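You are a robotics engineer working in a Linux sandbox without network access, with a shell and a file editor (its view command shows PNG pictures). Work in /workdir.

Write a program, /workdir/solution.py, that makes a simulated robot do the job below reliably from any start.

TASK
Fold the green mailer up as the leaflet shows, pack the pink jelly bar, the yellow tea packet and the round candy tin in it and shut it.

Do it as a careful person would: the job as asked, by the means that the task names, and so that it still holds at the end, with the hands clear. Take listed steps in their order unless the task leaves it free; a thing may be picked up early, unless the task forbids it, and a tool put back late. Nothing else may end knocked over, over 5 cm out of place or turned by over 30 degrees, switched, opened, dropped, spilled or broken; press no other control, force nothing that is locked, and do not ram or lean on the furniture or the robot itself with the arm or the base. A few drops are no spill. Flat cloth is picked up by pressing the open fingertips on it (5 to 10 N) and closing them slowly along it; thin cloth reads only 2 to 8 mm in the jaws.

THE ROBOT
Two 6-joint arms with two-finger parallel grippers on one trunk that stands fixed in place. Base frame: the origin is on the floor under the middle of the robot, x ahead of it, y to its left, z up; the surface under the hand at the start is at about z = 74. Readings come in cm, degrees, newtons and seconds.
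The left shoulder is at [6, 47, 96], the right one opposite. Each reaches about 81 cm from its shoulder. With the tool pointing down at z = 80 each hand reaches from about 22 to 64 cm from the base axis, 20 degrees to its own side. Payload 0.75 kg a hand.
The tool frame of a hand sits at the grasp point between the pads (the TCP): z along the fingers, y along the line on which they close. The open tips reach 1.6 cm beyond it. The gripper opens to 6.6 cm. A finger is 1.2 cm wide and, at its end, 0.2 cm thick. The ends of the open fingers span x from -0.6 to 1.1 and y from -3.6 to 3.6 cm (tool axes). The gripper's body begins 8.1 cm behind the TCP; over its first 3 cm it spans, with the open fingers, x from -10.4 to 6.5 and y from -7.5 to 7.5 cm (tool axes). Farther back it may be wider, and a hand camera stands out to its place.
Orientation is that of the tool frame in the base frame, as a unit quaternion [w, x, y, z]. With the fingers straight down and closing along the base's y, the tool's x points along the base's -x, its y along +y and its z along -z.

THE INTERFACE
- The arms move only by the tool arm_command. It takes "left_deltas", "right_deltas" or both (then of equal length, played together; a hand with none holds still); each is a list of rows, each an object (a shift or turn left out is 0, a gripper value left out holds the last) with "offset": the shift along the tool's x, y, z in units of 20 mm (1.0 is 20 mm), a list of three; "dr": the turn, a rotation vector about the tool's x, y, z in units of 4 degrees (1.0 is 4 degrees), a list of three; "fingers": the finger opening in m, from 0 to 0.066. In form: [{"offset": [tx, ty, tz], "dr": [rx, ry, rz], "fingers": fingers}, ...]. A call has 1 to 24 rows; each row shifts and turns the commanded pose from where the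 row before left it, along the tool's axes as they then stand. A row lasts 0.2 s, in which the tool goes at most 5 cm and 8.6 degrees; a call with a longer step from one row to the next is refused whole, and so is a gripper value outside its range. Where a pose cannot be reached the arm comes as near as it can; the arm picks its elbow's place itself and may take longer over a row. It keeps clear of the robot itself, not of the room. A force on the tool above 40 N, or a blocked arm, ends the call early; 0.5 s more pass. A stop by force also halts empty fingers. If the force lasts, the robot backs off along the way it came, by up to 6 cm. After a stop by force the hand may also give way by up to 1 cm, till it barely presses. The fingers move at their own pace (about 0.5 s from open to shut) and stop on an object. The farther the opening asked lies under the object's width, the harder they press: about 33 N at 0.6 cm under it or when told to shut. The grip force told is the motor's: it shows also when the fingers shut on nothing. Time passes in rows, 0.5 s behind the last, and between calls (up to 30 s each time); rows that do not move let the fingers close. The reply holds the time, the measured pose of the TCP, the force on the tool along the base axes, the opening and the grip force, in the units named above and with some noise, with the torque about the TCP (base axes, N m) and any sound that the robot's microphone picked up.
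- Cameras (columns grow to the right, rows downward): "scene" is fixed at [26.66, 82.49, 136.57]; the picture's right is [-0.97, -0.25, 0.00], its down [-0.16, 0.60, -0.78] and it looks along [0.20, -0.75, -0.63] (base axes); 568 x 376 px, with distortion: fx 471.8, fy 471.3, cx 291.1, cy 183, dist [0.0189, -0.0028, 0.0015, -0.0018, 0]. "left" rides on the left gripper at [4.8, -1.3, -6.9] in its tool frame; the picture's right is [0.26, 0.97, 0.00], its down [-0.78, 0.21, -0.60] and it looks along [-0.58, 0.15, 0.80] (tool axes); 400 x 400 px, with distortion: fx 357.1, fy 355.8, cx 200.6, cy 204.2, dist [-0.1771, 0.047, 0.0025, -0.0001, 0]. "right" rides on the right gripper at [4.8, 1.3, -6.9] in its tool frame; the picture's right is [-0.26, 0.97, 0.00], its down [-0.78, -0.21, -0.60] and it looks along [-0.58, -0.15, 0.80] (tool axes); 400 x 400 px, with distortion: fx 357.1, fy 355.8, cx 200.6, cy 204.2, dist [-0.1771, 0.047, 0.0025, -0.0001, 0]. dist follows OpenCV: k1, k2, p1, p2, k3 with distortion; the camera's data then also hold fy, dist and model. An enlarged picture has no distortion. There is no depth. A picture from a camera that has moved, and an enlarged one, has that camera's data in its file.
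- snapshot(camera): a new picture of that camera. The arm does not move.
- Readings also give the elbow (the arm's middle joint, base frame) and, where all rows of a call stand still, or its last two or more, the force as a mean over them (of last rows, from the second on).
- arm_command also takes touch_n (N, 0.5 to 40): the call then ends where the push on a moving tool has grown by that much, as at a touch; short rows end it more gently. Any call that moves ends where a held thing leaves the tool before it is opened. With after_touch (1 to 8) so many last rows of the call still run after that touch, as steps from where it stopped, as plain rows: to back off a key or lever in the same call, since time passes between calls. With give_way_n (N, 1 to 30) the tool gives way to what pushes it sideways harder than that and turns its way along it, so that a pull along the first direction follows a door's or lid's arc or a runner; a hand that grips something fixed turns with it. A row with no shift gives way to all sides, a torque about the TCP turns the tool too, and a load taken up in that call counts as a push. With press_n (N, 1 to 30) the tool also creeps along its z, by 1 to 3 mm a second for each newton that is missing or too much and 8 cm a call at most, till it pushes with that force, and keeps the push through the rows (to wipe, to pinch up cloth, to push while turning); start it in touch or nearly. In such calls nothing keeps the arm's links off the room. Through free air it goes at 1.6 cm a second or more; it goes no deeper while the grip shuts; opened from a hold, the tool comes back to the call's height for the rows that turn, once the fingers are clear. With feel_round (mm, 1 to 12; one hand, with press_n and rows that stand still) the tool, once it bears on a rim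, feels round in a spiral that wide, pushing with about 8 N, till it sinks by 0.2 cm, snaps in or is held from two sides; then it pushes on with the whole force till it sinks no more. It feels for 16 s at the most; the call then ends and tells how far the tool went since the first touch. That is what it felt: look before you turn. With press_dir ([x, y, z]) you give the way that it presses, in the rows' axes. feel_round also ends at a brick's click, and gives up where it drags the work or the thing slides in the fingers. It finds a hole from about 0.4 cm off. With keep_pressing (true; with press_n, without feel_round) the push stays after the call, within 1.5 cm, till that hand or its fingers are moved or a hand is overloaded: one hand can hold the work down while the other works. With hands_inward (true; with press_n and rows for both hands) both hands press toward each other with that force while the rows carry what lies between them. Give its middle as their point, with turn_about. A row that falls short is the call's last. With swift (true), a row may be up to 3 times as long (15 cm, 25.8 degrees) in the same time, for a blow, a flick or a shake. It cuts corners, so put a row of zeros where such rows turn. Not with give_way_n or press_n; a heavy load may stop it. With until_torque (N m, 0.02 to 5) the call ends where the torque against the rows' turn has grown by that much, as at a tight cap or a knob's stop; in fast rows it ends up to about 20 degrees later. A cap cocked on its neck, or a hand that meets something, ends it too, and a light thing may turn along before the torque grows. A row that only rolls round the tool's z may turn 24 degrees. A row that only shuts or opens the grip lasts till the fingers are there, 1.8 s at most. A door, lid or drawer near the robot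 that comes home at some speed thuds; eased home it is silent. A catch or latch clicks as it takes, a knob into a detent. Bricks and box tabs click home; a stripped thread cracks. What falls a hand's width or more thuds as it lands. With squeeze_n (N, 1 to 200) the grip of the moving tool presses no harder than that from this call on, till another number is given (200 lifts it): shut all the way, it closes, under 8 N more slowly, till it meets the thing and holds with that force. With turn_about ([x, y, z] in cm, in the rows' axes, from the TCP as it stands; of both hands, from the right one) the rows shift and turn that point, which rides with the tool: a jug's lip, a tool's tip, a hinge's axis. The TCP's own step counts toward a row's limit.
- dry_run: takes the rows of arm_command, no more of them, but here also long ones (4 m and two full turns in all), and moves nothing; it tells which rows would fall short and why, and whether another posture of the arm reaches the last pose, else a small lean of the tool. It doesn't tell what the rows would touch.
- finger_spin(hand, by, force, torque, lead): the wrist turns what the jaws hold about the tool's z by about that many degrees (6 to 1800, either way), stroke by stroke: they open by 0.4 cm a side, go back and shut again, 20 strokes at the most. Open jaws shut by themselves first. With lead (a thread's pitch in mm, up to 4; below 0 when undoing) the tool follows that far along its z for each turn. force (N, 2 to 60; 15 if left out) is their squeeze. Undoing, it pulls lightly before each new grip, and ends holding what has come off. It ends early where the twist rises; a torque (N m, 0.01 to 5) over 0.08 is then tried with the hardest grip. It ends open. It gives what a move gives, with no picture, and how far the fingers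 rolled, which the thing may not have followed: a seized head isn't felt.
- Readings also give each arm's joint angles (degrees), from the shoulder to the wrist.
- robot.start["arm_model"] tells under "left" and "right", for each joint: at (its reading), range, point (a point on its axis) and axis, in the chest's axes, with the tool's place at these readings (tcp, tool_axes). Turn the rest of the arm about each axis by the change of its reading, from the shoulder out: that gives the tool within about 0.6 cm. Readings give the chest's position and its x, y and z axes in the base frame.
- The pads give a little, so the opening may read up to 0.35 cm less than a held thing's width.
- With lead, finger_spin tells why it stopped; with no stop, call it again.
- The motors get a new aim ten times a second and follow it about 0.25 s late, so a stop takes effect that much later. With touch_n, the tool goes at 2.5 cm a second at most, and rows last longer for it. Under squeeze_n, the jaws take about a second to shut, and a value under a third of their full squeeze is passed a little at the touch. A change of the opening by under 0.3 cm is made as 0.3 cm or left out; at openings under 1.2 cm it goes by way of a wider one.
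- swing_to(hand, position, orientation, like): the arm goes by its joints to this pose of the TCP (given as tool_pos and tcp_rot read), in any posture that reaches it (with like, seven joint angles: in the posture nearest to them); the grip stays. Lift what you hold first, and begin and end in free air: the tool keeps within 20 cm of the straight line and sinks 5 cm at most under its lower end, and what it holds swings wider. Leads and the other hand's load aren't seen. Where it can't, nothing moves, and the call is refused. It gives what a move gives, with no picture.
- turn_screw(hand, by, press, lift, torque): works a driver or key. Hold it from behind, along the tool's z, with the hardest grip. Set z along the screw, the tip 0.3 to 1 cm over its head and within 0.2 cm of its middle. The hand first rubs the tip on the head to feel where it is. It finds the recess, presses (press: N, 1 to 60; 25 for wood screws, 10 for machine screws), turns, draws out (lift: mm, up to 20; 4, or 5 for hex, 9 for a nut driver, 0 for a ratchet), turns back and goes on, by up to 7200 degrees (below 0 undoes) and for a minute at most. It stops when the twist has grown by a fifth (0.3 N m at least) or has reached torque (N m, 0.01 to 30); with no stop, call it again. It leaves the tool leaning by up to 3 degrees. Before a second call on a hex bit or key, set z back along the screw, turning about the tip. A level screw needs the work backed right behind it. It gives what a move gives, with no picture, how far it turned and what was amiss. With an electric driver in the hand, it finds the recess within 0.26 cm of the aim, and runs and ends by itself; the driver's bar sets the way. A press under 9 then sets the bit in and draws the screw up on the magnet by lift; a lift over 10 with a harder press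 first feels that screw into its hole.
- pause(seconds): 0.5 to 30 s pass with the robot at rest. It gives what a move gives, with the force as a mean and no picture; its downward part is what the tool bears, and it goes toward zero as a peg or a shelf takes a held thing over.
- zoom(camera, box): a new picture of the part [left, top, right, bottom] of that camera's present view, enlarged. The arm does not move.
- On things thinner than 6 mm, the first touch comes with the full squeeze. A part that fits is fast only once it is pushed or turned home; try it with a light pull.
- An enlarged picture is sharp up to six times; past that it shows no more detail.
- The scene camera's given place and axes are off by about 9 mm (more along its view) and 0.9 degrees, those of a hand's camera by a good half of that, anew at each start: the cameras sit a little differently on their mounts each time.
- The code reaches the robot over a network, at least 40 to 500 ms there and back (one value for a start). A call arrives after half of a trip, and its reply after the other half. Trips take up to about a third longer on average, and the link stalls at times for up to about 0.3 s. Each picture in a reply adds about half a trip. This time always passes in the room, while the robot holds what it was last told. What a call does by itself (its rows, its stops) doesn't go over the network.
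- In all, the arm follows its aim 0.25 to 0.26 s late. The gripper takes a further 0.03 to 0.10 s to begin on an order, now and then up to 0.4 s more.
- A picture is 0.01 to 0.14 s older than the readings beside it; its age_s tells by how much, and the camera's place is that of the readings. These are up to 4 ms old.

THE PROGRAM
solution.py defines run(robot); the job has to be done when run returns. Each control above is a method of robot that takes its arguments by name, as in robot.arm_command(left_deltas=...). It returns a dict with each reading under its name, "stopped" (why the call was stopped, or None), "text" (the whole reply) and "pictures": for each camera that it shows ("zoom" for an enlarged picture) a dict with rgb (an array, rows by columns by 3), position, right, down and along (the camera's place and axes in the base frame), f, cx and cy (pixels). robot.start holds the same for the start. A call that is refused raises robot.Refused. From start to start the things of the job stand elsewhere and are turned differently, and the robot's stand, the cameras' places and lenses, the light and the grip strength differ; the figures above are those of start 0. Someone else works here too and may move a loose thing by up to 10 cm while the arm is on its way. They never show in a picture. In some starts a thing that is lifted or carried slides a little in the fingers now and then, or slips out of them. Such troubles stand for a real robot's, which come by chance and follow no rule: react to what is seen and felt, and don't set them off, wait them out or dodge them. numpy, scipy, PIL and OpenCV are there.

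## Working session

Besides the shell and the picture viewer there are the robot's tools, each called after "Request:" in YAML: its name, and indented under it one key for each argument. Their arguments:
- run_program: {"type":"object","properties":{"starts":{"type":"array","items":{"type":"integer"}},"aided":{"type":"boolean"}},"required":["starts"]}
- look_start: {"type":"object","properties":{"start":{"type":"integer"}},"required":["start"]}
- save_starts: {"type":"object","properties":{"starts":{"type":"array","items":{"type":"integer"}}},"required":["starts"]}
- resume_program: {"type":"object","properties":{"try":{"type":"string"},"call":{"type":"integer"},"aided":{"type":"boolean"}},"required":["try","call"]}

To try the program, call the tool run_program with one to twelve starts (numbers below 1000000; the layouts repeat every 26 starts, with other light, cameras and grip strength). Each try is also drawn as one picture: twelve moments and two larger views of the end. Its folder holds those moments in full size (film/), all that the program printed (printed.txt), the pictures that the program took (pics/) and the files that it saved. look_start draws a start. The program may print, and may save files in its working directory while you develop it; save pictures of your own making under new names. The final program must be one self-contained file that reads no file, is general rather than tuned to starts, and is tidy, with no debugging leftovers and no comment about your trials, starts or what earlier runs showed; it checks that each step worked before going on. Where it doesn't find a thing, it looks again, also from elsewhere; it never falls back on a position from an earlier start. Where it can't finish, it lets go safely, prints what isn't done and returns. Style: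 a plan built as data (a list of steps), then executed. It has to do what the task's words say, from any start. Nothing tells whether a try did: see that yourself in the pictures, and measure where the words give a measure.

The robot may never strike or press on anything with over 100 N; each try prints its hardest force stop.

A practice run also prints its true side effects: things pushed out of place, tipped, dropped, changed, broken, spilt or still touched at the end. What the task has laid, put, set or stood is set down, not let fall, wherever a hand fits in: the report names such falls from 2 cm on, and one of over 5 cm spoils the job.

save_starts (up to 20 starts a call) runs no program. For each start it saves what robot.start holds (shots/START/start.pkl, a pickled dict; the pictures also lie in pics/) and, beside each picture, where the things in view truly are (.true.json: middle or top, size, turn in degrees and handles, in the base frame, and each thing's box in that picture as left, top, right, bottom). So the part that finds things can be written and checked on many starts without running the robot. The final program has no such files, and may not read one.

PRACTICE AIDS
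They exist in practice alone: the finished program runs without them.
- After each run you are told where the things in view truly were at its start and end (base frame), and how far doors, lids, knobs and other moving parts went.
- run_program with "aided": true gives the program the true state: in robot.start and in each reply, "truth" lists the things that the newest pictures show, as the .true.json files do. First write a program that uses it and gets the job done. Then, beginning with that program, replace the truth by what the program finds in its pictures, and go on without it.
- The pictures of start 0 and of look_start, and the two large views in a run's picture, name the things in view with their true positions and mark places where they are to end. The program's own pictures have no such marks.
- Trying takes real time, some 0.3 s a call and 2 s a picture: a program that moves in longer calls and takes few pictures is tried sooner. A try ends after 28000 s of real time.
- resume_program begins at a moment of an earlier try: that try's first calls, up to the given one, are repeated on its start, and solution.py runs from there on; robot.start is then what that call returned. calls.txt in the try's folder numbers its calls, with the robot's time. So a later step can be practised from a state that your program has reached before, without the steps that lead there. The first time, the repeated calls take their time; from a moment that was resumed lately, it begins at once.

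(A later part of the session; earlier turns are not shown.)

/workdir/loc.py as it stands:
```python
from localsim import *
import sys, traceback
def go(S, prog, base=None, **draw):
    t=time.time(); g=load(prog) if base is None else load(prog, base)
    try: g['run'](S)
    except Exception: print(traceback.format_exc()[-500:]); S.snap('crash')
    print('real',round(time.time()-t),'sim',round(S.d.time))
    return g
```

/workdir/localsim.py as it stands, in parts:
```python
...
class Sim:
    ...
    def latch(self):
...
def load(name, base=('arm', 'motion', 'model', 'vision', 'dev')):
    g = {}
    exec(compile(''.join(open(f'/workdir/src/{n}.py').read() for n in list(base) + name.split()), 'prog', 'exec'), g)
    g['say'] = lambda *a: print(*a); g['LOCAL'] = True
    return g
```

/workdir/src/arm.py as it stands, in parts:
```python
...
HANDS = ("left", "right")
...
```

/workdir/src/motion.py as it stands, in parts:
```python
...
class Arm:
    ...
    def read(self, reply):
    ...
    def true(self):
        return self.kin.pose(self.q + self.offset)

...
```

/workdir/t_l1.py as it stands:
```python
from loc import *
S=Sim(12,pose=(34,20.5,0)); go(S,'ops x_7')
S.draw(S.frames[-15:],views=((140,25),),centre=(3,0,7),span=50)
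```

```bash
cd /workdir; cat localsim.py
```

```text
"""My own rough model of the cell, for designing motions."""
import mujoco, pickle, json, time, copy
import numpy as np, cv2
from scipy.spatial import ConvexHull
from scipy.spatial.transform import Rotation
_g = {}
exec(''.join(open(f'/workdir/src/{n}.py').read() for n in ['arm', 'model']), _g)
globals().update({k: v for k, v in _g.items() if not k.startswith('__')})
KP = np.array([150, 265, 227, 30, 37, 10.4]); KV = KP * np.array([.13, .1, .1, .15, .15, .12])
TRUTHNAME = {'front': 'front wall', 'back': 'back wall', 'lid': 'lid', 'flap': 'flap'}
for s in ('left', 'right'):
    TRUTHNAME.update({s + ' front ear': s + ' front ear', s + ' back ear': s + ' back ear', s + ' wing': s + ' lid wing', s + ' outer': s + ' outer wall', s + ' top': s + ' wall top', s + ' inner': s + ' inner wall'})
ITEMS = {'pink jelly bar': (8, 3.4, 1.8), 'yellow tea packet': (6.6, 4.4, 1.8), 'round candy tin': (5, 5, 1.8)}
PAR = dict(my=0.0077, mu=0.55, mut=0.4, muc=0.4, dens=0.05, latch=8, lock=False, lo=-60, hi=178, backyield=12)
def f3(v): return ' '.join(f'{x:.6g}' for x in np.ravel(v))
def quat(R): x, y, z, w = Rotation.from_matrix(R).as_quat(); return [w, x, y, z]
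def crease_len(n):
    _, c, a, o = PANELS[n]; o = np.array(o); on = o[np.abs((o - c) @ a) < 0.01]
    return np.ptp(on @ np.array([a[1], -a[0]]))
def restof(m): return np.interp(m, [0, 16, 40, 96, 138, 180], [0, 0, 17, 47, 74, 100])

class Refused(Exception): pass

class Sim:
    Refused = Refused
    def __init__(self, start, pose=None, folds=None, offsets=None, verbose=False, **par):
        self.par = P = dict(PAR, **par); self.verbose = verbose
        st = pickle.load(open(f'/workdir/shots/{start}/start.pkl', 'rb')); self.st = st
        T = {}
        for c in ('left', 'right', 'scene'):
            for t in json.load(open(f'/workdir/shots/{start}/pics/000_{c}.true.json'))['things']: T[t['name']] = t
        m = T['green mailer']; pose = pose or (*m['centre'][:2], m['yaw'] + 90)
        self.kin = {h: Kinematics(h, st) for h in HANDS}
        self.offsets = offsets or {h: np.zeros(6) for h in HANDS}
        meshes = []; self.hull = {}
        def mesh(name, pts, extra):
            meshes.append(f'<mesh name="{name}" vertex="{f3(np.array(pts) / 100)}"/>'); self.hull[name] = np.array(pts, float)
            return f'<geom name="{name}" type="mesh" mesh="{name}" {extra}/>'
        def panel(n):
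            par_, c, a, o = PANELS[n]; o = np.array(o, float)
            if n == 'front': o = np.array([(-5.15, 8), (-10.75, 8), (-10.75, -8), (-5.15, -8)])
            area = ConvexHull(o).volume
            g = mesh(n, [[x, y, z] for x, y in o for z in (0, CARD)], f'mass="{area * P["dens"] / 1000}" friction="{P["muc"]}" contype="1" conaffinity="15"')
            j = '<freejoint name="floor"/>' if not par_ else f'<joint name="{n}" pos="{f3([c[0] / 100, c[1] / 100, .0015])}" axis="{a[1]} {-a[0]} 0" range="{np.radians(P["lo"])} {np.radians(P["hi"])}" armature="{2e-5}" damping="{4e-4 * crease_len(n) / 5}"/>'
            at_ = f'pos="{f3([pose[0] / 100, pose[1] / 100, .7401])}" quat="{f3(quat(rz(np.radians(pose[2]))))}"' if not par_ else ''
            return f'<body name="{n}" {at_}>{j}{g}' + ''.join(panel(k) for k in NAMES if PANELS[k][0] == n) + '</body>'
        def arm(h):
            K = self.kin[h]; H = hand_hulls(h, 0); L = h[0].upper()
            ct = 'contype="2" conaffinity="13"' if h == 'left' else 'contype="4" conaffinity="11"'
            ex = f'mass="0.08" friction="{P["mu"]}" priority="1" condim="4" {ct}'
            def J(k, ax): return f'<joint name="{h}{k}" axis="{ax}" armature="{[.2, .395, .383, .05, .05, .02][k]}" damping="{KV[k]}" solreffriction="0.005 1" solimpfriction="0.99 0.999 0.001"/>'
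            I = '<inertial pos="0 0 0" mass="0.5" diaginertia=".003 .003 .003"/>'
            up = ry(K.kink) @ UP * K.upper / 100
            names = ['rail', 'body', 'cam', 'd405']
            parts = ''.join(mesh(f'{L}.{n}', H[2 + i], ex) for i, n in enumerate(names))
            fing = ''.join(f'<body name="{L}.f{i}" gravcomp="1"><joint name="{h}f{i}" type="slide" axis="0 {s} 0" range="0 0.034" armature="0.3" damping="50"/>{mesh(f"{L}.f{i}", H[i], ex)}</body>' for i, s in ((0, 1), (1, -1)))
            fore = mesh(f'{L}.fore', cuboid((0, K.fore + 3), (-3, 3), (-2.5, 2.5)), ex)
            return (f'<body name="{h}0" gravcomp="1" pos="{f3(K.shoulder / 100)}">{I}{J(0, "0 0 1")}<body gravcomp="1">{I}{J(1, "0 1 0")}'
                    f'<body gravcomp="1" pos="{f3(up)}" quat="{f3(quat(ry(-np.pi / 2)))}">{I}{J(2, "0 1 0")}<body name="{L}.fore" gravcomp="1">{I}{J(3, "1 0 0")}{fore}'
                    f'<body gravcomp="1" pos="{K.fore / 100} 0 0">{I}{J(4, "0 1 0")}<body gravcomp="1">{I}{J(5, "1 0 0")}'
                    f'<body name="{L}.tool" gravcomp="1" pos="{K.wrist / 100} 0 0" quat="{f3(quat(ry(np.pi / 2)))}">{parts}{fing}</body></body></body></body></body></body></body>')
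        things = ''
        b = T.get('preserves board') or T.get('pink jelly bar'); self.board = b
        def thing(name, c, yaw, pts, mass):
            return f'<body name="{name}" pos="{f3(np.array(c) / 100)}" quat="{f3(quat(rz(np.radians(yaw))))}"><freejoint/>' + mesh(name, pts, f'mass="{mass}" friction="0.5" contype="8" conaffinity="15"') + '</body>'
        things += thing('preserves board', [*b['centre'][:2], 74.45], b['yaw'], cuboid((-6, 6), (-12.5, 12.5), (-.45, .45)), .15)
        for k, (n, s) in enumerate(ITEMS.items()):
            t = T.get(n) or {'centre': [*(np.array(b['centre'][:2]) + rz(np.radians(b['yaw']))[:2, 1] * 8 * [0, 1, -1][k]), 75.8], 'yaw': b['yaw']}
            pts = cuboid((-s[0] / 2, s[0] / 2), (-s[1] / 2, s[1] / 2), (-.9, .9)) if k < 2 else [[2.5 * np.cos(a), 2.5 * np.sin(a), z] for a in np.arange(24) * np.pi / 12 for z in (-.9, .9)]
            things += thing(n, t['centre'], t['yaw'], pts, .03)
        world = arm('left') + arm('right') + panel('floor') + things
        world += mesh('platform', cuboid((0, 17.3), (-60, 60), (74.6, 83.3)), 'contype="8" conaffinity="6"')
        world += mesh('leaflet', [[x, y, z] for y in (-15, 45) for x, z in ((max(59.3, pose[0] + 27), 74), (max(59.3, pose[0] + 27) + 20, 104), (105, 74))], 'contype="8" conaffinity="7"')
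        eq = ''.join(f'<joint joint1="{h}f0" joint2="{h}f1" solref="0.004 1"/>' for h in HANDS)
        eq += ''.join(f'<connect name="{s} tab" body1="{s} inner" body2="floor" anchor="0 {sg * .2025} .0015" active="false" solref="0.01 1"/>' for s, sg in (('left', 1), ('right', -1)))
        act = ''.join(f'<position name="{h}{k}" joint="{h}{k}" kp="{KP[k]}"/>' for h in HANDS for k in range(6)) + ''.join(f'<position name="{h}g" joint="{h}f0" kp="22000" forcerange="-66 66"/>' for h in HANDS)
        xml = f'''<mujoco><compiler angle="radian"/><option timestep="0.002" integrator="implicitfast" cone="elliptic" impratio="20"><flag multiccd="enable"/></option>
        <default><geom solref="0.004 1" solimp="0.98 0.995 0.001"/></default><asset>{"".join(meshes)}</asset>
        <worldbody><geom name="table" type="plane" size="2 2 .1" pos="0 0 .74" friction="{P["mut"]}" contype="8" conaffinity="15"/>{world}</worldbody><equality>{eq}</equality><actuator>{act}</actuator></mujoco>'''
        self.m = M = mujoco.MjModel.from_xml_string(xml); self.d = D = mujoco.MjData(M)
        self.jq = {h: np.array([M.joint(f'{h}{k}').qposadr[0] for k in range(6)]) for h in HANDS}
        self.jv = {h: np.array([M.joint(f'{h}{k}').dofadr[0] for k in range(6)]) for h in HANDS}
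        self.hq = np.array([M.joint(n).qposadr[0] for n in NAMES[1:]]); self.hj = np.array([M.joint(n).id for n in NAMES[1:]])
        self.my = np.array([crease_len(n) for n in NAMES[1:]]) * P['my']
        self.rest = np.zeros(len(self.hq)); self.top = np.zeros(len(self.hq))
        for n, v in (folds or {}).items():
            k = NAMES.index(n) - 1; now, top = v if np.ndim(v) else (restof(v), v)
            D.qpos[self.hq[k]] = np.radians(now); self.top[k] = top; self.rest[k] = restof(top)
        self.aim, self.goal, self.w, self.wgoal, self.squeeze, self.hist = {}, {}, {}, {}, {}, []
        for h in HANDS:
            q = self.kin[h].joints(st[h + '_joint angles']); D.qpos[self.jq[h]] = q + self.offsets[h]
            self.aim[h] = self.kin[h].pose(q); self.goal[h] = q; self.w[h] = self.wgoal[h] = 6.6; self.squeeze[h] = 200
            for i in (0, 1): D.qpos[M.joint(f'{h}f{i}').qposadr[0]] = .033
        self.touch = {}; self.frames = []; self.clicks = []; self.film = None
        mujoco.mj_forward(M, D); self.advance(0.3)
        self.start = dict(self.reply(), arm_model=st['arm_model'], pictures=st['pictures']); self.start['chest position'] = st['chest position']

    def creases(self):
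        a = np.degrees(self.d.qpos[self.hq]); self.top = np.maximum(self.top, a)
        span = np.maximum(self.top - restof(self.top), 16)
        self.rest = np.clip(self.rest, a - span, a + np.where(self.top > 16, self.par['backyield'], 16))
        self.m.qpos_spring[self.hq] = np.radians(self.rest); self.m.jnt_stiffness[self.hj] = self.my / np.radians(span)

    def latch(self):
        M, D = self.m, self.d
        for s, sg in (('left', 1), ('right', -1)):
            e = M.equality(s + ' tab').id
            if not D.eq_active[e]:
                p = apply(inverse(self.body('floor')) @ self.body(s + ' inner'), [0, sg * 20.25, .15])
                if abs(sg * p[1] - 7.67) < .12 and p[2] < .75:
                    M.eq_data[e, 3:6] = np.array([0, sg * 7.67, .49]) / 100; D.eq_active[e] = 1; self.clicks.append(s)

    def advance(self, seconds, path=None):
        M, D = self.m, self.d; f6 = np.zeros(6)
        n = int(round(seconds / 0.02)); q0 = dict(self.goal)
        for k in range(n):
            for h in (path or {}): self.goal[h] = q0[h] + (path[h] - q0[h]) * (k + 1) / n
            self.hist = self.hist[-6:] + [(dict(self.goal), dict(self.wgoal))]
            goal, wgoal = self.hist[0]
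            for i, h in enumerate(HANDS):
                K = self.kin[h]; reach = np.hypot(*(K.links(goal[h])[1] - K.shoulder)[:2])
                up = np.radians([0.2, -0.15, 0.12, 0.2, 0.2, 0.2]); dn = np.radians([-0.18, -0.1 - 0.044 * reach, -0.7, -0.18, -0.33, -0.22])
                D.ctrl[6 * i:6 * i + 6] = goal[h] + self.offsets[h] - (up + dn) / 2
                M.dof_frictionloss[self.jv[h]] = KP * (up - dn) / 2 * self.par.get('fric', 1)
                rate = 0.26 if self.squeeze[h] >= 100 or wgoal[h] > self.w[h] else (0.13 if self.squeeze[h] >= 8 else 0.035)
                self.w[h] += np.clip(wgoal[h] - self.w[h], -rate, rate)
                self.w[h] = max(self.w[h], self.width(h) - 0.7)
                D.ctrl[12 + i] = self.w[h] / 200 - (0.003 if wgoal[h] <= 0 and self.w[h] <= 0 else 0); M.actuator_forcerange[12 + i, 0] = -2 * min(self.squeeze[h], 33)
            for _ in range(2):
                self.creases(); mujoco.mj_step(M, D, 5)
            self.latch()
            if k % 3 == 0:
                acc = {}
                for c in range(D.ncon):
                    a, b = sorted((M.geom(D.contact[c].geom1).name, M.geom(D.contact[c].geom2).name))
                    if a[1] == '.' or (a != 'table' and b != 'table'):
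                        mujoco.mj_contactForce(M, D, c, f6); acc[a, b] = acc.get((a, b), 0) + f6[0]
                for p, f in acc.items(): self.touch[p] = max(self.touch.get(p, 0), f)
            if self.film and D.time >= self.film[0]:
                self.film[0] = D.time + self.film[1]; self.snap()

    def snap(self, tag=''): self.frames.append((f'{self.d.time:.1f} {tag}', self.d.xpos.copy(), self.d.xmat.copy()))
    def body(self, n): b = self.d.body(n); return frame(b.xmat.reshape(3, 3).copy(), b.xpos * 100)
    def width(self, h): return sum(self.d.qpos[self.m.joint(f'{h}f{i}').qposadr[0]] for i in (0, 1)) * 100
    def folds(self): return dict(zip(NAMES[1:], np.degrees(self.d.qpos[self.hq])))
    def force(self, h):
        M, D = self.m, self.d; f6 = np.zeros(6); F = np.zeros(3); L = h[0].upper() + '.'
        for c in range(D.ncon):
            k = D.contact[c]; sg = M.geom(k.geom2).name.startswith(L) * 1 - M.geom(k.geom1).name.startswith(L) * 1
            if sg: mujoco.mj_contactForce(M, D, c, f6); F += sg * k.frame.reshape(3, 3).T @ f6[:3]
        return F

    def truth(self):
        F = self.body('floor'); yaw = np.degrees(np.arctan2(F[1, 0], F[0, 0])); f = self.folds()
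        out = [{'name': 'green mailer', 'centre': np.round(apply(F, [0, 0, .15]), 2).tolist(), 'yaw': round(yaw - 90, 1), 'tilt': int(np.degrees(np.arccos(min(F[2, 2], 1))))}]
        for n in NAMES[1:]:
            out.append({'name': 'green mailer ' + TRUTHNAME[n], 'now': f[n], 'pivot': apply(self.body(n), [*PANELS[n][1], .15]).tolist()})
        for n in list(ITEMS) + ['preserves board']:
            T = self.body(n); out.append({'name': n, 'centre': T[:3, 3].round(2).tolist(), 'yaw': np.degrees(np.arctan2(T[1, 0], T[0, 0])), 'size': ITEMS.get(n, (12, 25, .9))})
        return out

    def reply(self, stopped=None, text=''):
        r = {'time': round(self.d.time, 1), 'stopped': stopped, 'pictures': {}, 'truth': self.truth()}
        for i, h in enumerate(HANDS):
            K = self.kin[h]; q = self.d.qpos[self.jq[h]] - self.offsets[h]; T = K.pose(q)
            r.update({h + '_tool_pos': T[:3, 3].tolist(), h + '_tcp_rot': quat(T[:3, :3]), h + '_joint angles': np.insert(np.degrees(q) * K.sense, 2, 0).tolist(),
                      h + '_gripper_width': round(max(self.width(h), 0), 2), h + '_force': self.force(h).tolist(), h + '_gripper_force': max(-self.d.actuator_force[12 + i] / 2, 0)})
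        r['text'] = text + ' '.join('sound: a click' for _ in self.clicks); self.clicks = []
        r['touch'] = ' '.join(f'{a}|{b}:{f:.0f}' if f >= 1 else f'{a}|{b}' for (a, b), f in sorted(self.touch.items()) if f > (0.05 if a[1] == '.' else 0.6) and 'preserves board' not in (a, b) or (f > .05 and a[1] == '.') or (f > .05 and (a in NAMES or b in NAMES) and 'preserves board' in (a, b))).replace('left ', 'l').replace('right ', 'r'); self.touch = {}
        return r

    def blocked(self, h, T, w):
        q = self.kin[h].solve(T)
        if q is None or (q * self.kin[h].sense < self.kin[h].limits[:, 0]).any() and False: return True
        if np.abs(q[[3, 5]]).max() > np.radians(175): return True
        for hull in hand_hulls(h, w):
            p = apply(T, hull); p = (p[:, None] + (p[None] - p[:, None]) * np.linspace(0, 1, 9)[:, None, None, None]).reshape(-1, 3)
            if ((p[:, 0] < 17.8) & (p[:, 2] < 83.8)).any(): return True
        return False

    def arm_command(self, left_deltas=None, right_deltas=None, squeeze_n=None, **kw):
        rows = {h: r for h, r in (('left', left_deltas), ('right', right_deltas)) if r}
        assert all(1 <= len(r) <= 24 for r in rows.values()) and len({len(r) for r in rows.values()}) == 1
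        self.advance(0.16)
        for h in rows:
            if squeeze_n: self.squeeze[h] = squeeze_n
        text = ''
        for k in range(len(next(iter(rows.values())))):
            path = {}; still = True
            for h in rows:
                r = rows[h][k]; o = np.array(r.get('offset', [0, 0, 0])) * 2.; dr = np.array(r.get('dr', [0, 0, 0])) * 4.
                if np.linalg.norm(o) > 5.01 or np.linalg.norm(dr) > (24.01 if np.abs(dr[:2]).max() < 1e-6 and not o.any() else 8.61) or not 0 <= r.get('fingers', 0) <= .066: raise Refused('step')
                T = self.aim[h] @ frame(rot(np.radians(dr)), o); w = r.get('fingers', self.wgoal[h] / 100) * 100
                if self.blocked(h, T, w): text = f'{h} hand out of reach: row {k + 1}'; break
                still &= not (o.any() or dr.any()) and w != self.wgoal[h]
                self.aim[h] = T; self.wgoal[h] = w; path[h] = self.kin[h].solve(T)
            if text: break
            self.advance(0.8 if still else 0.2, path)
            if max(np.linalg.norm(self.force(h)) for h in rows) > 36 and k > 0:
                for h in rows: self.goal[h] = self.d.qpos[self.jq[h]] - self.offsets[h]; self.aim[h] = self.kin[h].pose(self.goal[h])
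                self.advance(0.5); return self.reply('force above 40 N')
        self.advance(0.66)
        return self.reply(None, text)

    def swing_to(self, hand, position, orientation, like=None):
        w, x, y, z = orientation; T = frame(Rotation.from_quat([x, y, z, w]).as_matrix(), position)
        if self.blocked(hand, T, self.wgoal[hand]): raise Refused('swing')
        q = self.kin[hand].solve(T); self.aim[hand] = T
        self.advance(max(1.0, np.abs(q - self.goal[hand]).max() * 1.2), {hand: q}); self.advance(0.8)
        return self.reply()

    def pause(self, seconds): self.advance(seconds); return self.reply()
    def zoom(self, camera, box): self.snap('zoom'); return self.reply()
    def snapshot(self, camera): return self.reply()

    def draw(self, frames=None, views=((200, 35),), centre=None, span=34, size=(330, 260), cols=None, path='/workdir/v/a.png'):
        if frames is None: frames = self.frames or [('', self.d.xpos, self.d.xmat)]
        if not hasattr(self, 'faces'):
            self.faces = {}
            for n, p in self.hull.items():
                H = ConvexHull(p); eq = np.round(H.equations, 4); self.faces[n] = [(e[:3], p[np.unique(H.simplices[(eq == e).all(1)])]) for e in np.unique(eq, axis=0)]
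        ims = []
        for az, el in views:
            for tag, xp, xm in frames:
                fb = self.m.body('floor').id; F = xm[fb].reshape(3, 3); c = xp[fb] * 100 + F @ (np.array(centre if centre is not None else (0, 0, 6.)))
                a, e = np.radians(az) + np.arctan2(F[1, 0], F[0, 0]), np.radians(el); toward = np.array([np.cos(a) * np.cos(e), np.sin(a) * np.cos(e), np.sin(e)])
                right = np.array([-np.sin(a), np.cos(a), 0]); down = np.cross(right, toward); s = size[0] / span
                im = np.full((size[1], size[0], 3), 225, np.uint8); Z = np.full(size[::-1], -1e9); U, V = np.meshgrid(np.arange(size[0]), np.arange(size[1]))
                for n, faces in self.faces.items():
                    if n in ('leaflet',) or (n == 'platform' and np.cos(a) < -.3) or n.endswith('.fore'): continue
                    b = self.m.geom(n).bodyid[0]; R = xm[b].reshape(3, 3); o = xp[b] * 100
                    for nrm, p in faces:
                        N = R @ nrm
                        if N @ toward < 1e-3: continue
                        w = p @ R.T + o - c; uv = np.c_[w @ right, w @ down] * s + np.array(size) / 2
                        if (uv.max(0) < 0).any() or (uv.min(0) > size).any(): continue
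                        hullpx = cv2.convexHull(np.round(np.clip(uv, -3000, 3000) * 4).astype(np.int32))
                        mask = np.zeros(size[::-1], np.uint8); cv2.fillConvexPoly(mask, hullpx, 1, shift=2); cv2.polylines(mask, [hullpx], True, 2, shift=2); k = mask > 0
                        z = np.clip((N @ w[0] - (N @ right) * (U[k] - size[0] / 2) / s - (N @ down) * (V[k] - size[1] / 2) / s) / (N @ toward), (w @ toward).min(), (w @ toward).max())
                        col = {'L': (90, 110, 200), 'R': (200, 100, 90)}[n[0]] if n[1] == '.' else ((70, 170, 90) if nrm[2] > .5 else (170, 200, 120)) if n in NAMES else {'pink': (240, 130, 190), 'yell': (240, 220, 60), 'roun': (250, 250, 250), 'pres': (200, 160, 110)}.get(n[:4], (120, 120, 120))
                        sh = (0.6 + 0.4 * abs(N @ unit(toward + UP + .5 * right))) * np.where(mask[k] == 2, .55, 1)
                        win = z > Z[k]; idx = (V[k][win], U[k][win]); Z[idx] = z[win]; im[idx] = np.array(col) * sh[win, None]
                cv2.putText(im, tag, (3, 14), 0, .45, (0, 0, 0), 1); im[:, -1] = 0; im[-1] = 0; ims.append(im)
        cols = cols or min(len(frames), 5)
        W = np.zeros((size[1] * ((len(ims) + cols - 1) // cols), size[0] * cols, 3), np.uint8)
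        for k, i in enumerate(ims): W[size[1] * (k // cols):size[1] * (k // cols + 1), size[0] * (k % cols):size[0] * (k % cols + 1)] = i
        cv2.imwrite(path, W[..., ::-1])

def load(name, base=('arm', 'motion', 'model', 'vision', 'dev')):
    g = {}
    exec(compile(''.join(open(f'/workdir/src/{n}.py').read() for n in list(base) + name.split()), 'prog', 'exec'), g)
    g['say'] = lambda *a: print(*a); g['LOCAL'] = True
    return g
```

View /workdir/start0/pics/000_scene.png

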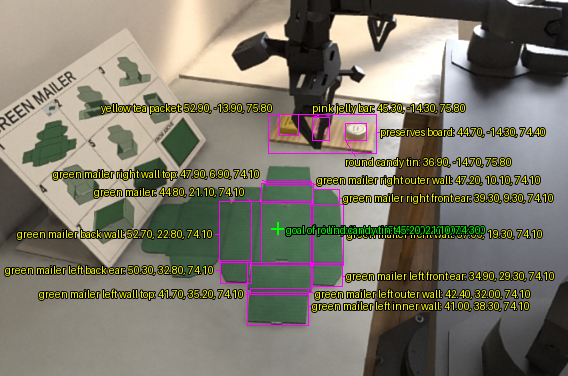

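```bash
cd /workdir; cat src/vision.py devlib.py; ls runs runs/014_start6 runs/014_start6/*/ | head -80; python3 -c "
import json
for t in json.load(open('shots/6/pics/000_scene.true.json'))['things']: print(t)"
```

```text
class View:
    """A picture without lens distortion, with the camera's stated pose and a map of the green card."""

    def __init__(self, picture):
        rgb = np.ascontiguousarray(picture["rgb"])
        self.K = np.array([[picture["f"], 0, picture["cx"]], [0, picture.get("fy", picture["f"]), picture["cy"]], [0, 0, 1]])
        if "dist" in picture:
            rgb = cv2.undistort(rgb, self.K, np.array(picture["dist"], float))
        self.rgb = rgb
        self.height, self.width = rgb.shape[:2]
        u, _, vt = np.linalg.svd(np.array([picture["right"], picture["down"], picture["along"]], float).T)
        self.stated = frame(u @ vt, picture["position"])
        self.pose = self.stated.copy()
        self.hidden = rgb.max(axis=2) == 0
        r, g, b = cv2.GaussianBlur(rgb.astype(np.float32), (0, 0), 0.7).transpose(2, 0, 1)
        excess = np.minimum(g - r, g - (r + b) / 2)
        self.green = (excess > 0.12 * g + 2.5) & (g - b > 0.04 * g)
        core = cv2.erode(self.green.astype(np.uint8), np.ones((3, 3))).astype(np.float32)
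        level = cv2.GaussianBlur(excess * core, (0, 0), 3) / (cv2.GaussianBlur(core, (0, 0), 3) + 1e-4)
        self.soft = np.where(level > 4, np.clip(excess / np.maximum(level, 4), 0, 1), 0).astype(np.float32)
        self.dark = cv2.morphologyEx(((g < 80) & ~self.green).astype(np.uint8), cv2.MORPH_OPEN, np.ones((13, 13))) > 0

    def project(self, points, pose=None):
        local = apply(inverse(self.pose if pose is None else pose), points)
        return local[..., :2] / np.maximum(local[..., 2:], 0.5) * np.diag(self.K)[:2] + self.K[:2, 2]

    def rays(self, pixels):
        flat = (np.asarray(pixels, float) - self.K[:2, 2]) / np.diag(self.K)[:2]
        return np.concatenate([flat, np.ones_like(flat[..., :1])], axis=-1) @ self.pose[:3, :3].T

    def on_level(self, pixels, z):
        rays = self.rays(pixels)
        return self.pose[:3, 3] + rays * ((z - self.pose[2, 3]) / np.minimum(rays[..., 2:], -1e-3))

    def sample(self, image, pixels, outside=0):
        pixels = np.asarray(pixels, np.float32).reshape(len(pixels), -1, 2)
        return cv2.remap(image.astype(np.float32), pixels[..., 0], pixels[..., 1], cv2.INTER_LINEAR, borderValue=outside)

    def hide(self, hulls, margin):
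        """Mark what these convex bodies cover."""
        mask = np.zeros((self.height, self.width), np.uint8)
        for hull in hulls:
            outline = cv2.convexHull(np.clip(self.project(hull), -5000, 5000).astype(np.int32))
            cv2.fillConvexPoly(mask, outline, 1)
        self.hidden = self.hidden | (cv2.distanceTransform(1 - mask, cv2.DIST_L2, 3) <= margin)


def match_edges(view, frames, reach):
    """Pairs the mailer's visible edge points with green borders in the picture, up to reach pixels away.
    Gives their sample numbers, flat places, normals in the picture, found pixels, and the numbers looked for."""
    eye = view.pose[:3, 3]
    T = np.array([frames[name] for name in NAMES])[EDGE_PANEL]
    above = np.einsum("ni,ni->n", T[:, :3, 2], eye - T[:, :3, 3]) > CARD / 2
    flat = np.c_[EDGE_POINT, np.where(above, CARD, 0.0), np.ones(len(T))]
    points = np.einsum("nij,nj->ni", T, flat)[:, :3]
    outward = np.einsum("nij,nj->ni", T[:, :3, :2], EDGE_OUT)
    pixels = view.project(points)
    along = view.project(points + 0.1 * np.cross(T[:, :3, 2], outward)) - pixels
    normal = along[:, ::-1] * [1, -1] / (np.linalg.norm(along, axis=1, keepdims=True) + 1e-9)
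    normal *= np.sign(np.sum(normal * (view.project(points + 0.1 * outward) - pixels), axis=1))[:, None]
    keep = np.flatnonzero((pixels > 4).all(axis=1) & (pixels < [view.width - 5, view.height - 5]).all(axis=1))
    if len(keep):
        probes = pixels[keep, None] + normal[keep, None] * np.array([-2.5, -0.7, 0.9, 2.2])[:, None]
        depth, green = (v.reshape(-1, 4) for v in cast(frames, eye, view.rays(probes).reshape(-1, 3)))
        own = (points[keep] - eye) @ view.pose[:3, 2]
        clear = view.sample(view.hidden, probes).max(axis=1) == 0
        keep = keep[clear & green[:, :2].all(axis=1) & ~green[:, 2:].any(axis=1) & (np.abs(depth[:, 1] - own) < 0.5)]
    if not len(keep):
        return keep, flat[keep], normal[keep], pixels[keep], keep
    steps = np.arange(-reach - 3, reach + 3.01, 0.5)
    trail = pixels[keep, None] + normal[keep, None] * steps[:, None]
    profile = view.sample(view.soft, trail)
    blocked = view.sample(view.hidden | view.dark, trail, 1) > 0
    fall = (profile[:, :-8] + profile[:, 1:-7] - profile[:, 7:-1] - profile[:, 8:]) / 2
    fall[blocked[:, :-8] | blocked[:, 8:]] = 0
    best = np.argmax(fall * np.exp(-0.5 * (steps[4:-4] / reach) ** 2), axis=1)
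    rows = np.arange(len(keep))
    window = profile[rows[:, None], best[:, None] + np.arange(9)]
    drop = np.maximum(window[:, :-1] - window[:, 1:], 0) ** 2
    offset = steps[best] + (drop @ (np.arange(8) * 0.5 + 0.25)) / (drop.sum(axis=1) + 1e-9)
    good = fall[rows, best] > 0.45
    hit = keep[good]
    return hit, flat[hit], normal[hit], pixels[hit] + normal[hit] * offset[good, None], keep


def edge_errors(view, pose, frames, match):
    numbers, flat, normal, found = match[:4]
    T = np.array([frames[name] for name in NAMES])[EDGE_PANEL[numbers]]
    return np.sum((view.project(np.einsum("nij,nj->ni", T, flat)[:, :3], pose) - found) * normal, axis=1)


def refine(values, spread, errors, matcher, reaches):
    """Robust least squares round a prior (values, spread), matching anew for each reach.
    Gives the new values and their covariance."""
    prior, values = np.array(values, float), np.array(values, float)
    information = np.diag(1 / np.array(spread, float) ** 2) if np.ndim(spread) == 1 else np.linalg.inv(spread)
    nudge = 1e-3 * np.sqrt(np.diag(np.linalg.inv(information)))
    for reach in reaches:
        matches = matcher(values, reach)
        error = errors(values, matches)
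        slope = np.array([(errors(values + np.eye(len(values))[k] * nudge[k], matches) - error) / nudge[k]
                          for k in range(len(values))]).T
        step = np.zeros(len(values))
        for scale in np.geomspace(max(reach / 2, 1.0), max(reach / 6, 0.8), 5):
            weight = 1 / (1 + ((error + slope @ step) / scale) ** 2) ** 2 / (2 * scale) ** 2
            normal = slope.T @ (slope * weight[:, None]) + information
            step = -np.linalg.solve(normal, slope.T @ (weight * error) + information @ (values - prior))
        values = values + step
    return values, np.linalg.inv(normal)


def nudged(pose, change):
    """The pose shifted and turned (base axes) about its own origin."""
    return frame(rot(change[3:]) @ pose[:3, :3], pose[:3, 3] + change[:3])
import sys,pickle,json,glob
import numpy as np
np.set_printoptions(precision=2,suppress=True,linewidth=170)
src=''.join(open(f'/workdir/src/{n}.py').read() for n in ['arm','motion','model','vision','dev'])
exec(src)
from PIL import Image, ImageDraw
def fine_box(truth):
    B=truth_box(truth); P=[];Q=[]
    ref={'back wall':(5.15,0),'front wall':(-5.15,0),'lid':(10.95,0)}
    for n,s in(('left',1),('right',-1)):
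        ref.update({n+' outer wall':(0,s*8.33),n+' wall top':(0,s*14.13),n+' inner wall':(0,s*14.79),n+' back ear':(8.13,s*8),n+' front ear':(-8.13,s*8)})
    for t in truth:
        if t['name'][13:] in ref: P.append(ref[t['name'][13:]]);Q.append(t['pivot'][:2])
    P=np.array(P);Q=np.array(Q);p=P-P.mean(0);q=Q-Q.mean(0)
    a=np.arctan2((p[:,0]*q[:,1]-p[:,1]*q[:,0]).sum(),(p*q).sum())
    return frame(rz(a),[*(Q.mean(0)-rz(a)[:2,:2]@P.mean(0)),74])
def overlay(view,frames,match=None,s=1):
    im=cv2.resize(view.rgb,None,fx=s,fy=s,interpolation=cv2.INTER_CUBIC).copy()
    if match is None: match=match_edges(view,frames,3)
    T=np.array([frames[n] for n in NAMES])[EDGE_PANEL]
    above = np.einsum("ni,ni->n", T[:, :3, 2], view.pose[:3,3] - T[:, :3, 3]) > CARD / 2
    px=view.project(np.einsum('nij,nj->ni',T,np.c_[EDGE_POINT,np.where(above,CARD,0),np.ones(len(T))])[:,:3])
    for k in match[4]:
        cv2.circle(im,tuple(np.round((px[k]+.5)*s-.5).astype(int)),1,(255,0,0) if k in match[0] else (0,0,255),-1)
    return im
def sheet(ims,cols,path='/workdir/v/a.png'):
    h=max(i.shape[0] for i in ims);w=max(i.shape[1] for i in ims)
    W=np.zeros((h*((len(ims)+cols-1)//cols),w*cols,3),np.uint8)
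    for k,i in enumerate(ims): W[h*(k//cols):h*(k//cols)+i.shape[0],w*(k%cols):w*(k%cols)+i.shape[1]]=i
    Image.fromarray(W).save(path)
def loadpic(p):
    c=json.load(open(p[:-4]+'.json')); c['rgb']=np.array(Image.open(p).convert('RGB')); return c
runs:
003_start0
004_start0
005_start0
006_start1
006_start6
007_start6
008_start6
009_start6
010_start6
011_start0
012_start6
013_start6
014_start6

runs/014_start6:
calls.txt
film
film.png
log.txt
pics
printed.txt
solution.py
state.pkl
text.txt

runs/014_start6/film/:
00_0s.png
01_8s.png
02_14s.png
03_14s.png
04_20s.png
05_25s.png
06_31s.png
07_37s.png
08_44s.png
09_44s.png
10_50s.png
11_51s.png

runs/014_start6/pics/:
036_zoom.json
036_zoom.png
{'name': 'green mailer', 'centre': [32.1, 3.1, 74.1], 'size': [16.6, 10.3, 0.3], 'yaw': -98.0, 'tilt': 0, 'foot_top_z': [74.0, 74.3], 'box': [325, 191, 415, 270]}
{'name': 'pink jelly bar', 'centre': [38.9, -23.8, 75.8], 'size': [8.0, 3.4, 1.8], 'yaw': -78.0, 'tilt': 0, 'foot_top_z': [74.9, 76.7], 'box': [357, 120, 374, 148]}
{'name': 'green mailer inside', 'top': [32.5, 3.0, 74.3], 'size': [12.2, 7.6], 'yaw': -98.0}
{'name': 'yellow tea packet', 'centre': [46.3, -22.3, 75.8], 'size': [6.6, 4.4, 1.8], 'yaw': -78.0, 'tilt': 0, 'foot_top_z': [74.9, 76.7], 'box': [318, 120, 341, 144]}
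{'name': 'round candy tin', 'centre': [30.6, -25.5, 75.8], 'size': [5.0, 5.0, 1.8], 'yaw': -78.0, 'tilt': 0, 'foot_top_z': [74.9, 76.7], 'box': [394, 125, 419, 145]}
{'name': 'preserves board', 'centre': [38.3, -24.0, 74.4], 'size': [12.0, 25.0, 0.9], 'yaw': -78.0, 'tilt': 0, 'foot_top_z': [74.0, 74.9], 'box': [308, 121, 431, 159]}
{'name': 'green mailer back wall', 'centre': [40.1, 2.0, 74.1], 'moves': 'turns', 'axis': [-0.14, -0.99, 0.0], 'pivot': [37.2, 2.4, 74.1], 'now': -0.0, 'shut_open': [90.0, 0.0], 'box': [294, 184, 359, 248]}
{'name': 'green mailer left back ear', 'centre': [41.3, 12.1, 74.1], 'handles': [[41.2, 13.9, 74.1]], 'moves': 'turns', 'axis': [0.99, -0.14, 0.0], 'pivot': [41.2, 9.9, 74.1], 'now': 0.0, 'shut_open': [90.0, 0.0], 'box': [289, 237, 324, 266]}
{'name': 'green mailer front wall', 'centre': [24.2, 4.2, 74.1], 'moves': 'turns', 'axis': [0.14, 0.99, 0.0], 'pivot': [27.0, 3.8, 74.1], 'now': -0.0, 'shut_open': [90.0, 0.0], 'box': [387, 208, 448, 280]}
{'name': 'green mailer left outer wall', 'centre': [33.6, 14.2, 74.1], 'moves': 'turns', 'axis': [0.99, -0.14, 0.0], 'pivot': [33.2, 11.3, 74.1], 'now': -0.0, 'shut_open': [90.0, 0.0], 'box': [309, 249, 386, 297]}
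{'name': 'green mailer right inner wall', 'centre': [29.7, -14.4, 74.1], 'handles': [[29.4, -16.5, 74.1]], 'moves': 'turns', 'axis': [-0.99, 0.14, 0.0], 'pivot': [30.1, -11.6, 74.1], 'now': -0.0, 'shut_open': [90.0, 0.0], 'box': [373, 158, 429, 186]}
{'name': 'green mailer right back ear', 'centre': [38.5, -8.1, 74.1], 'handles': [[37.9, -9.8, 74.1]], 'moves': 'turns', 'axis': [-0.99, 0.14, 0.0], 'pivot': [39.0, -5.9, 74.1], 'now': 0.0, 'shut_open': [90.0, 0.0], 'box': [332, 173, 366, 192]}
{'name': 'green mailer right outer wall', 'centre': [30.6, -8.1, 74.1], 'moves': 'turns', 'axis': [-0.99, 0.14, 0.0], 'pivot': [31.0, -5.2, 74.1], 'now': -0.0, 'shut_open': [90.0, 0.0], 'box': [360, 175, 424, 207]}
{'name': 'green mailer lid', 'centre': [47.9, 0.9, 74.1], 'moves': 'turns', 'axis': [-0.14, -0.99, 0.0], 'pivot': [42.9, 1.6, 74.1], 'now': -0.0, 'shut_open': [90.0, 0.0], 'box': [244, 173, 329, 234]}
{'name': 'green mailer left wall top', 'centre': [34.1, 17.4, 74.1], 'moves': 'turns', 'axis': [0.99, -0.14, 0.0], 'pivot': [34.0, 17.1, 74.1], 'now': -0.0, 'shut_open': [90.0, 0.0], 'box': [310, 274, 372, 298]}
{'name': 'green mailer left front ear', 'centre': [25.7, 14.3, 74.1], 'handles': [[26.3, 15.9, 74.1]], 'moves': 'turns', 'axis': [0.99, -0.14, 0.0], 'pivot': [25.1, 12.1, 74.1], 'now': -0.0, 'shut_open': [90.0, 0.0], 'box': [380, 268, 422, 298]}
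```

```bash
cd /workdir; python3 - <<'E'
s=open('localsim.py').read()
s=s.replace("if max(np.linalg.norm(self.force(h)) for h in rows) > 36 and k > 0:","if max(np.linalg.norm(self.force(h)) for h in rows) > 48 and k > 0:")
s=s.replace("""        return F

    def truth""","""        return F

    def force(self, h): return self.filt[h]

    def truth""").replace("    def force(self, h):\n        M, D","    def rawforce(self, h):\n        M, D")
s=s.replace("            self.latch()\n","            self.latch()\n            if k % 2 == 0:\n                for h in HANDS: self.filt[h] = .7 * self.filt[h] + .3 * self.rawforce(h)\n")
s=s.replace("self.touch = {}; self.frames = []","self.filt = {h: np.zeros(3) for h in HANDS}; self.touch = {}; self.frames = []")
open('localsim.py','w').write(s)
E
timeout 550 python3 t_l1.py
```

```text
1 4.3 to l [-4.73  3.5   2.08] [-11.32   3.49   1.84] w6.60/0 [0 0 0] [34.0, 20.5, 74.15] -90.0 t0   
2 6.5 down l [-4.73  3.5   0.26] [-11.26   3.36   0.01] w6.54/0 [-8  9 36] [34.02, 20.48, 74.15] -90.0 t0  L.f0|floor:45 
3 8.4 squeeze l [-4.76  3.42  0.27] [-10.73   3.34   0.01] w5.97/9 [-8  5 47] [34.01, 20.46, 74.15] -90.0 t0  L.f0|floor:56 L.f1|front:6 L.f1|table:60 
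4 11.4 tilt l [-5.38  3.27  0.45] [-7.92  3.28  3.49] w3.96/0 [4 0 8] [33.88, 20.43, 74.15] -89.9 t0 fw=9 L.f0|floor:46 L.f0|front:6 L.f1|front:16 L.f1|table:13 
5 13.8 off l [-4.72  3.46  5.1 ] [-9.78  3.47  9.33] w6.60/0 [0 0 0] [33.9, 20.43, 74.15] -90.0 t0 fw=10 L.f0|floor:11 L.f0|front:5 
near limit left [-20.53  38.91  88.34  -2.37  52.07 160.9 ]
6 18.0 to l [16.71  5.86  2.09] [16.71 12.46  1.84] w6.60/0 [0 0 0] [33.9, 20.43, 74.15] -90.0 t0 fw=10  
7 20.2 down l [16.87  5.78  0.29] [16.93 12.36  0.01] w6.59/0 [-4  2 18] [34.06, 20.4, 74.15] -90.2 t0 fw=10 L.f0|lid:16 L.f1|table:7 
8 22.1 squeeze l [16.99  6.    0.27] [16.99 11.83  0.01] w5.84/9 [-4  4 24] [34.14, 20.47, 74.15] -90.1 t0 fw=10 L.f0|lid:23 L.f1|lwing:10 L.f1|table:7 
9 25.1 tilt l [17.24  6.84  0.46] [17.21  9.38  3.52] w3.98/0 [ 1 -1  4] [34.2, 20.6, 74.15] -90.5 t0 fw=10 L.f0|lid:23 L.f1|lwing:11 L.f1|table:2 
10 27.5 off l [16.75  5.88  5.15] [16.74 10.94  9.38] w6.60/0 [0 0 0] [34.14, 20.42, 74.15] -90.6 t0 fw=10 L.f0|lid:11 
13 40.6 to r [-1.99 -3.95  3.13]  w0.00/20 [0 0 0] l [16.7  10.2   8.45] [16.71 13.97  3.04] w6.60/0 [0 0 0] [34.14, 20.42, 74.15] -90.6 t0 fw=10  
14 43.2 hold r [-1.76 -3.34  0.36]  w0.00/21 [-1 -1  5] l [16.72  8.69  5.94] [16.72 12.47  0.53] w6.60/0 [0 0 0] [34.41, 21.01, 74.15] -91.0 t0 fw=10 R.f0|floor:1 R.f1|floor:15 
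15 46.4 under l [16.12  2.2   9.23] [16.13  5.98  3.82] w6.60/0 [0 0 0] [34.41, 21.01, 74.15] -91.0 t0 fw=10 R.f0|floor R.f1|floor:5 
16 49.4 lift l [ 8.14  2.21 16.77] [ 8.16  5.99 11.36] w6.60/0 [0 0 0] [34.41, 21.01, 74.15] -91.0 t0 fw=10 R.f0|floor:1 R.f1|floor:5 
17 52.4 back l [15.33 11.19 11.  ] [15.33 14.97  5.59] w6.60/0 [0 0 0] [34.41, 21.01, 74.15] -91.0 t0 fw=10 R.f0|floor:1 R.f1|floor:5 
18 55.1 off r [  0.03 -14.94   5.18]  w0.00/20 [0 0 0] [34.41, 20.98, 74.15] -90.9 t0 fw=10 R.f0|floor:1 R.f1|floor:5 
20 64.9 to r [ -3.29 -13.96   2.57] [  3.31 -13.96   2.57] w6.60/0 [0 0 0] l [-5.67  1.31  9.41] [-10.99   1.01   8.03] w5.50/0 [0 0 0] [34.41, 20.98, 74.15] -90.9 t0 fw=10  
Traceback (most recent call last):
  File "/workdir/loc.py", line 5, in go
    try: g['run'](S)
         ~~~~~~~~^^^
  File "prog", line 722, in run
  File "prog", line 707, in walls
  File "prog", line 634, in keys
  File "prog", line 232, in play
Trouble: a hand fell short

real 12 sim 67
```

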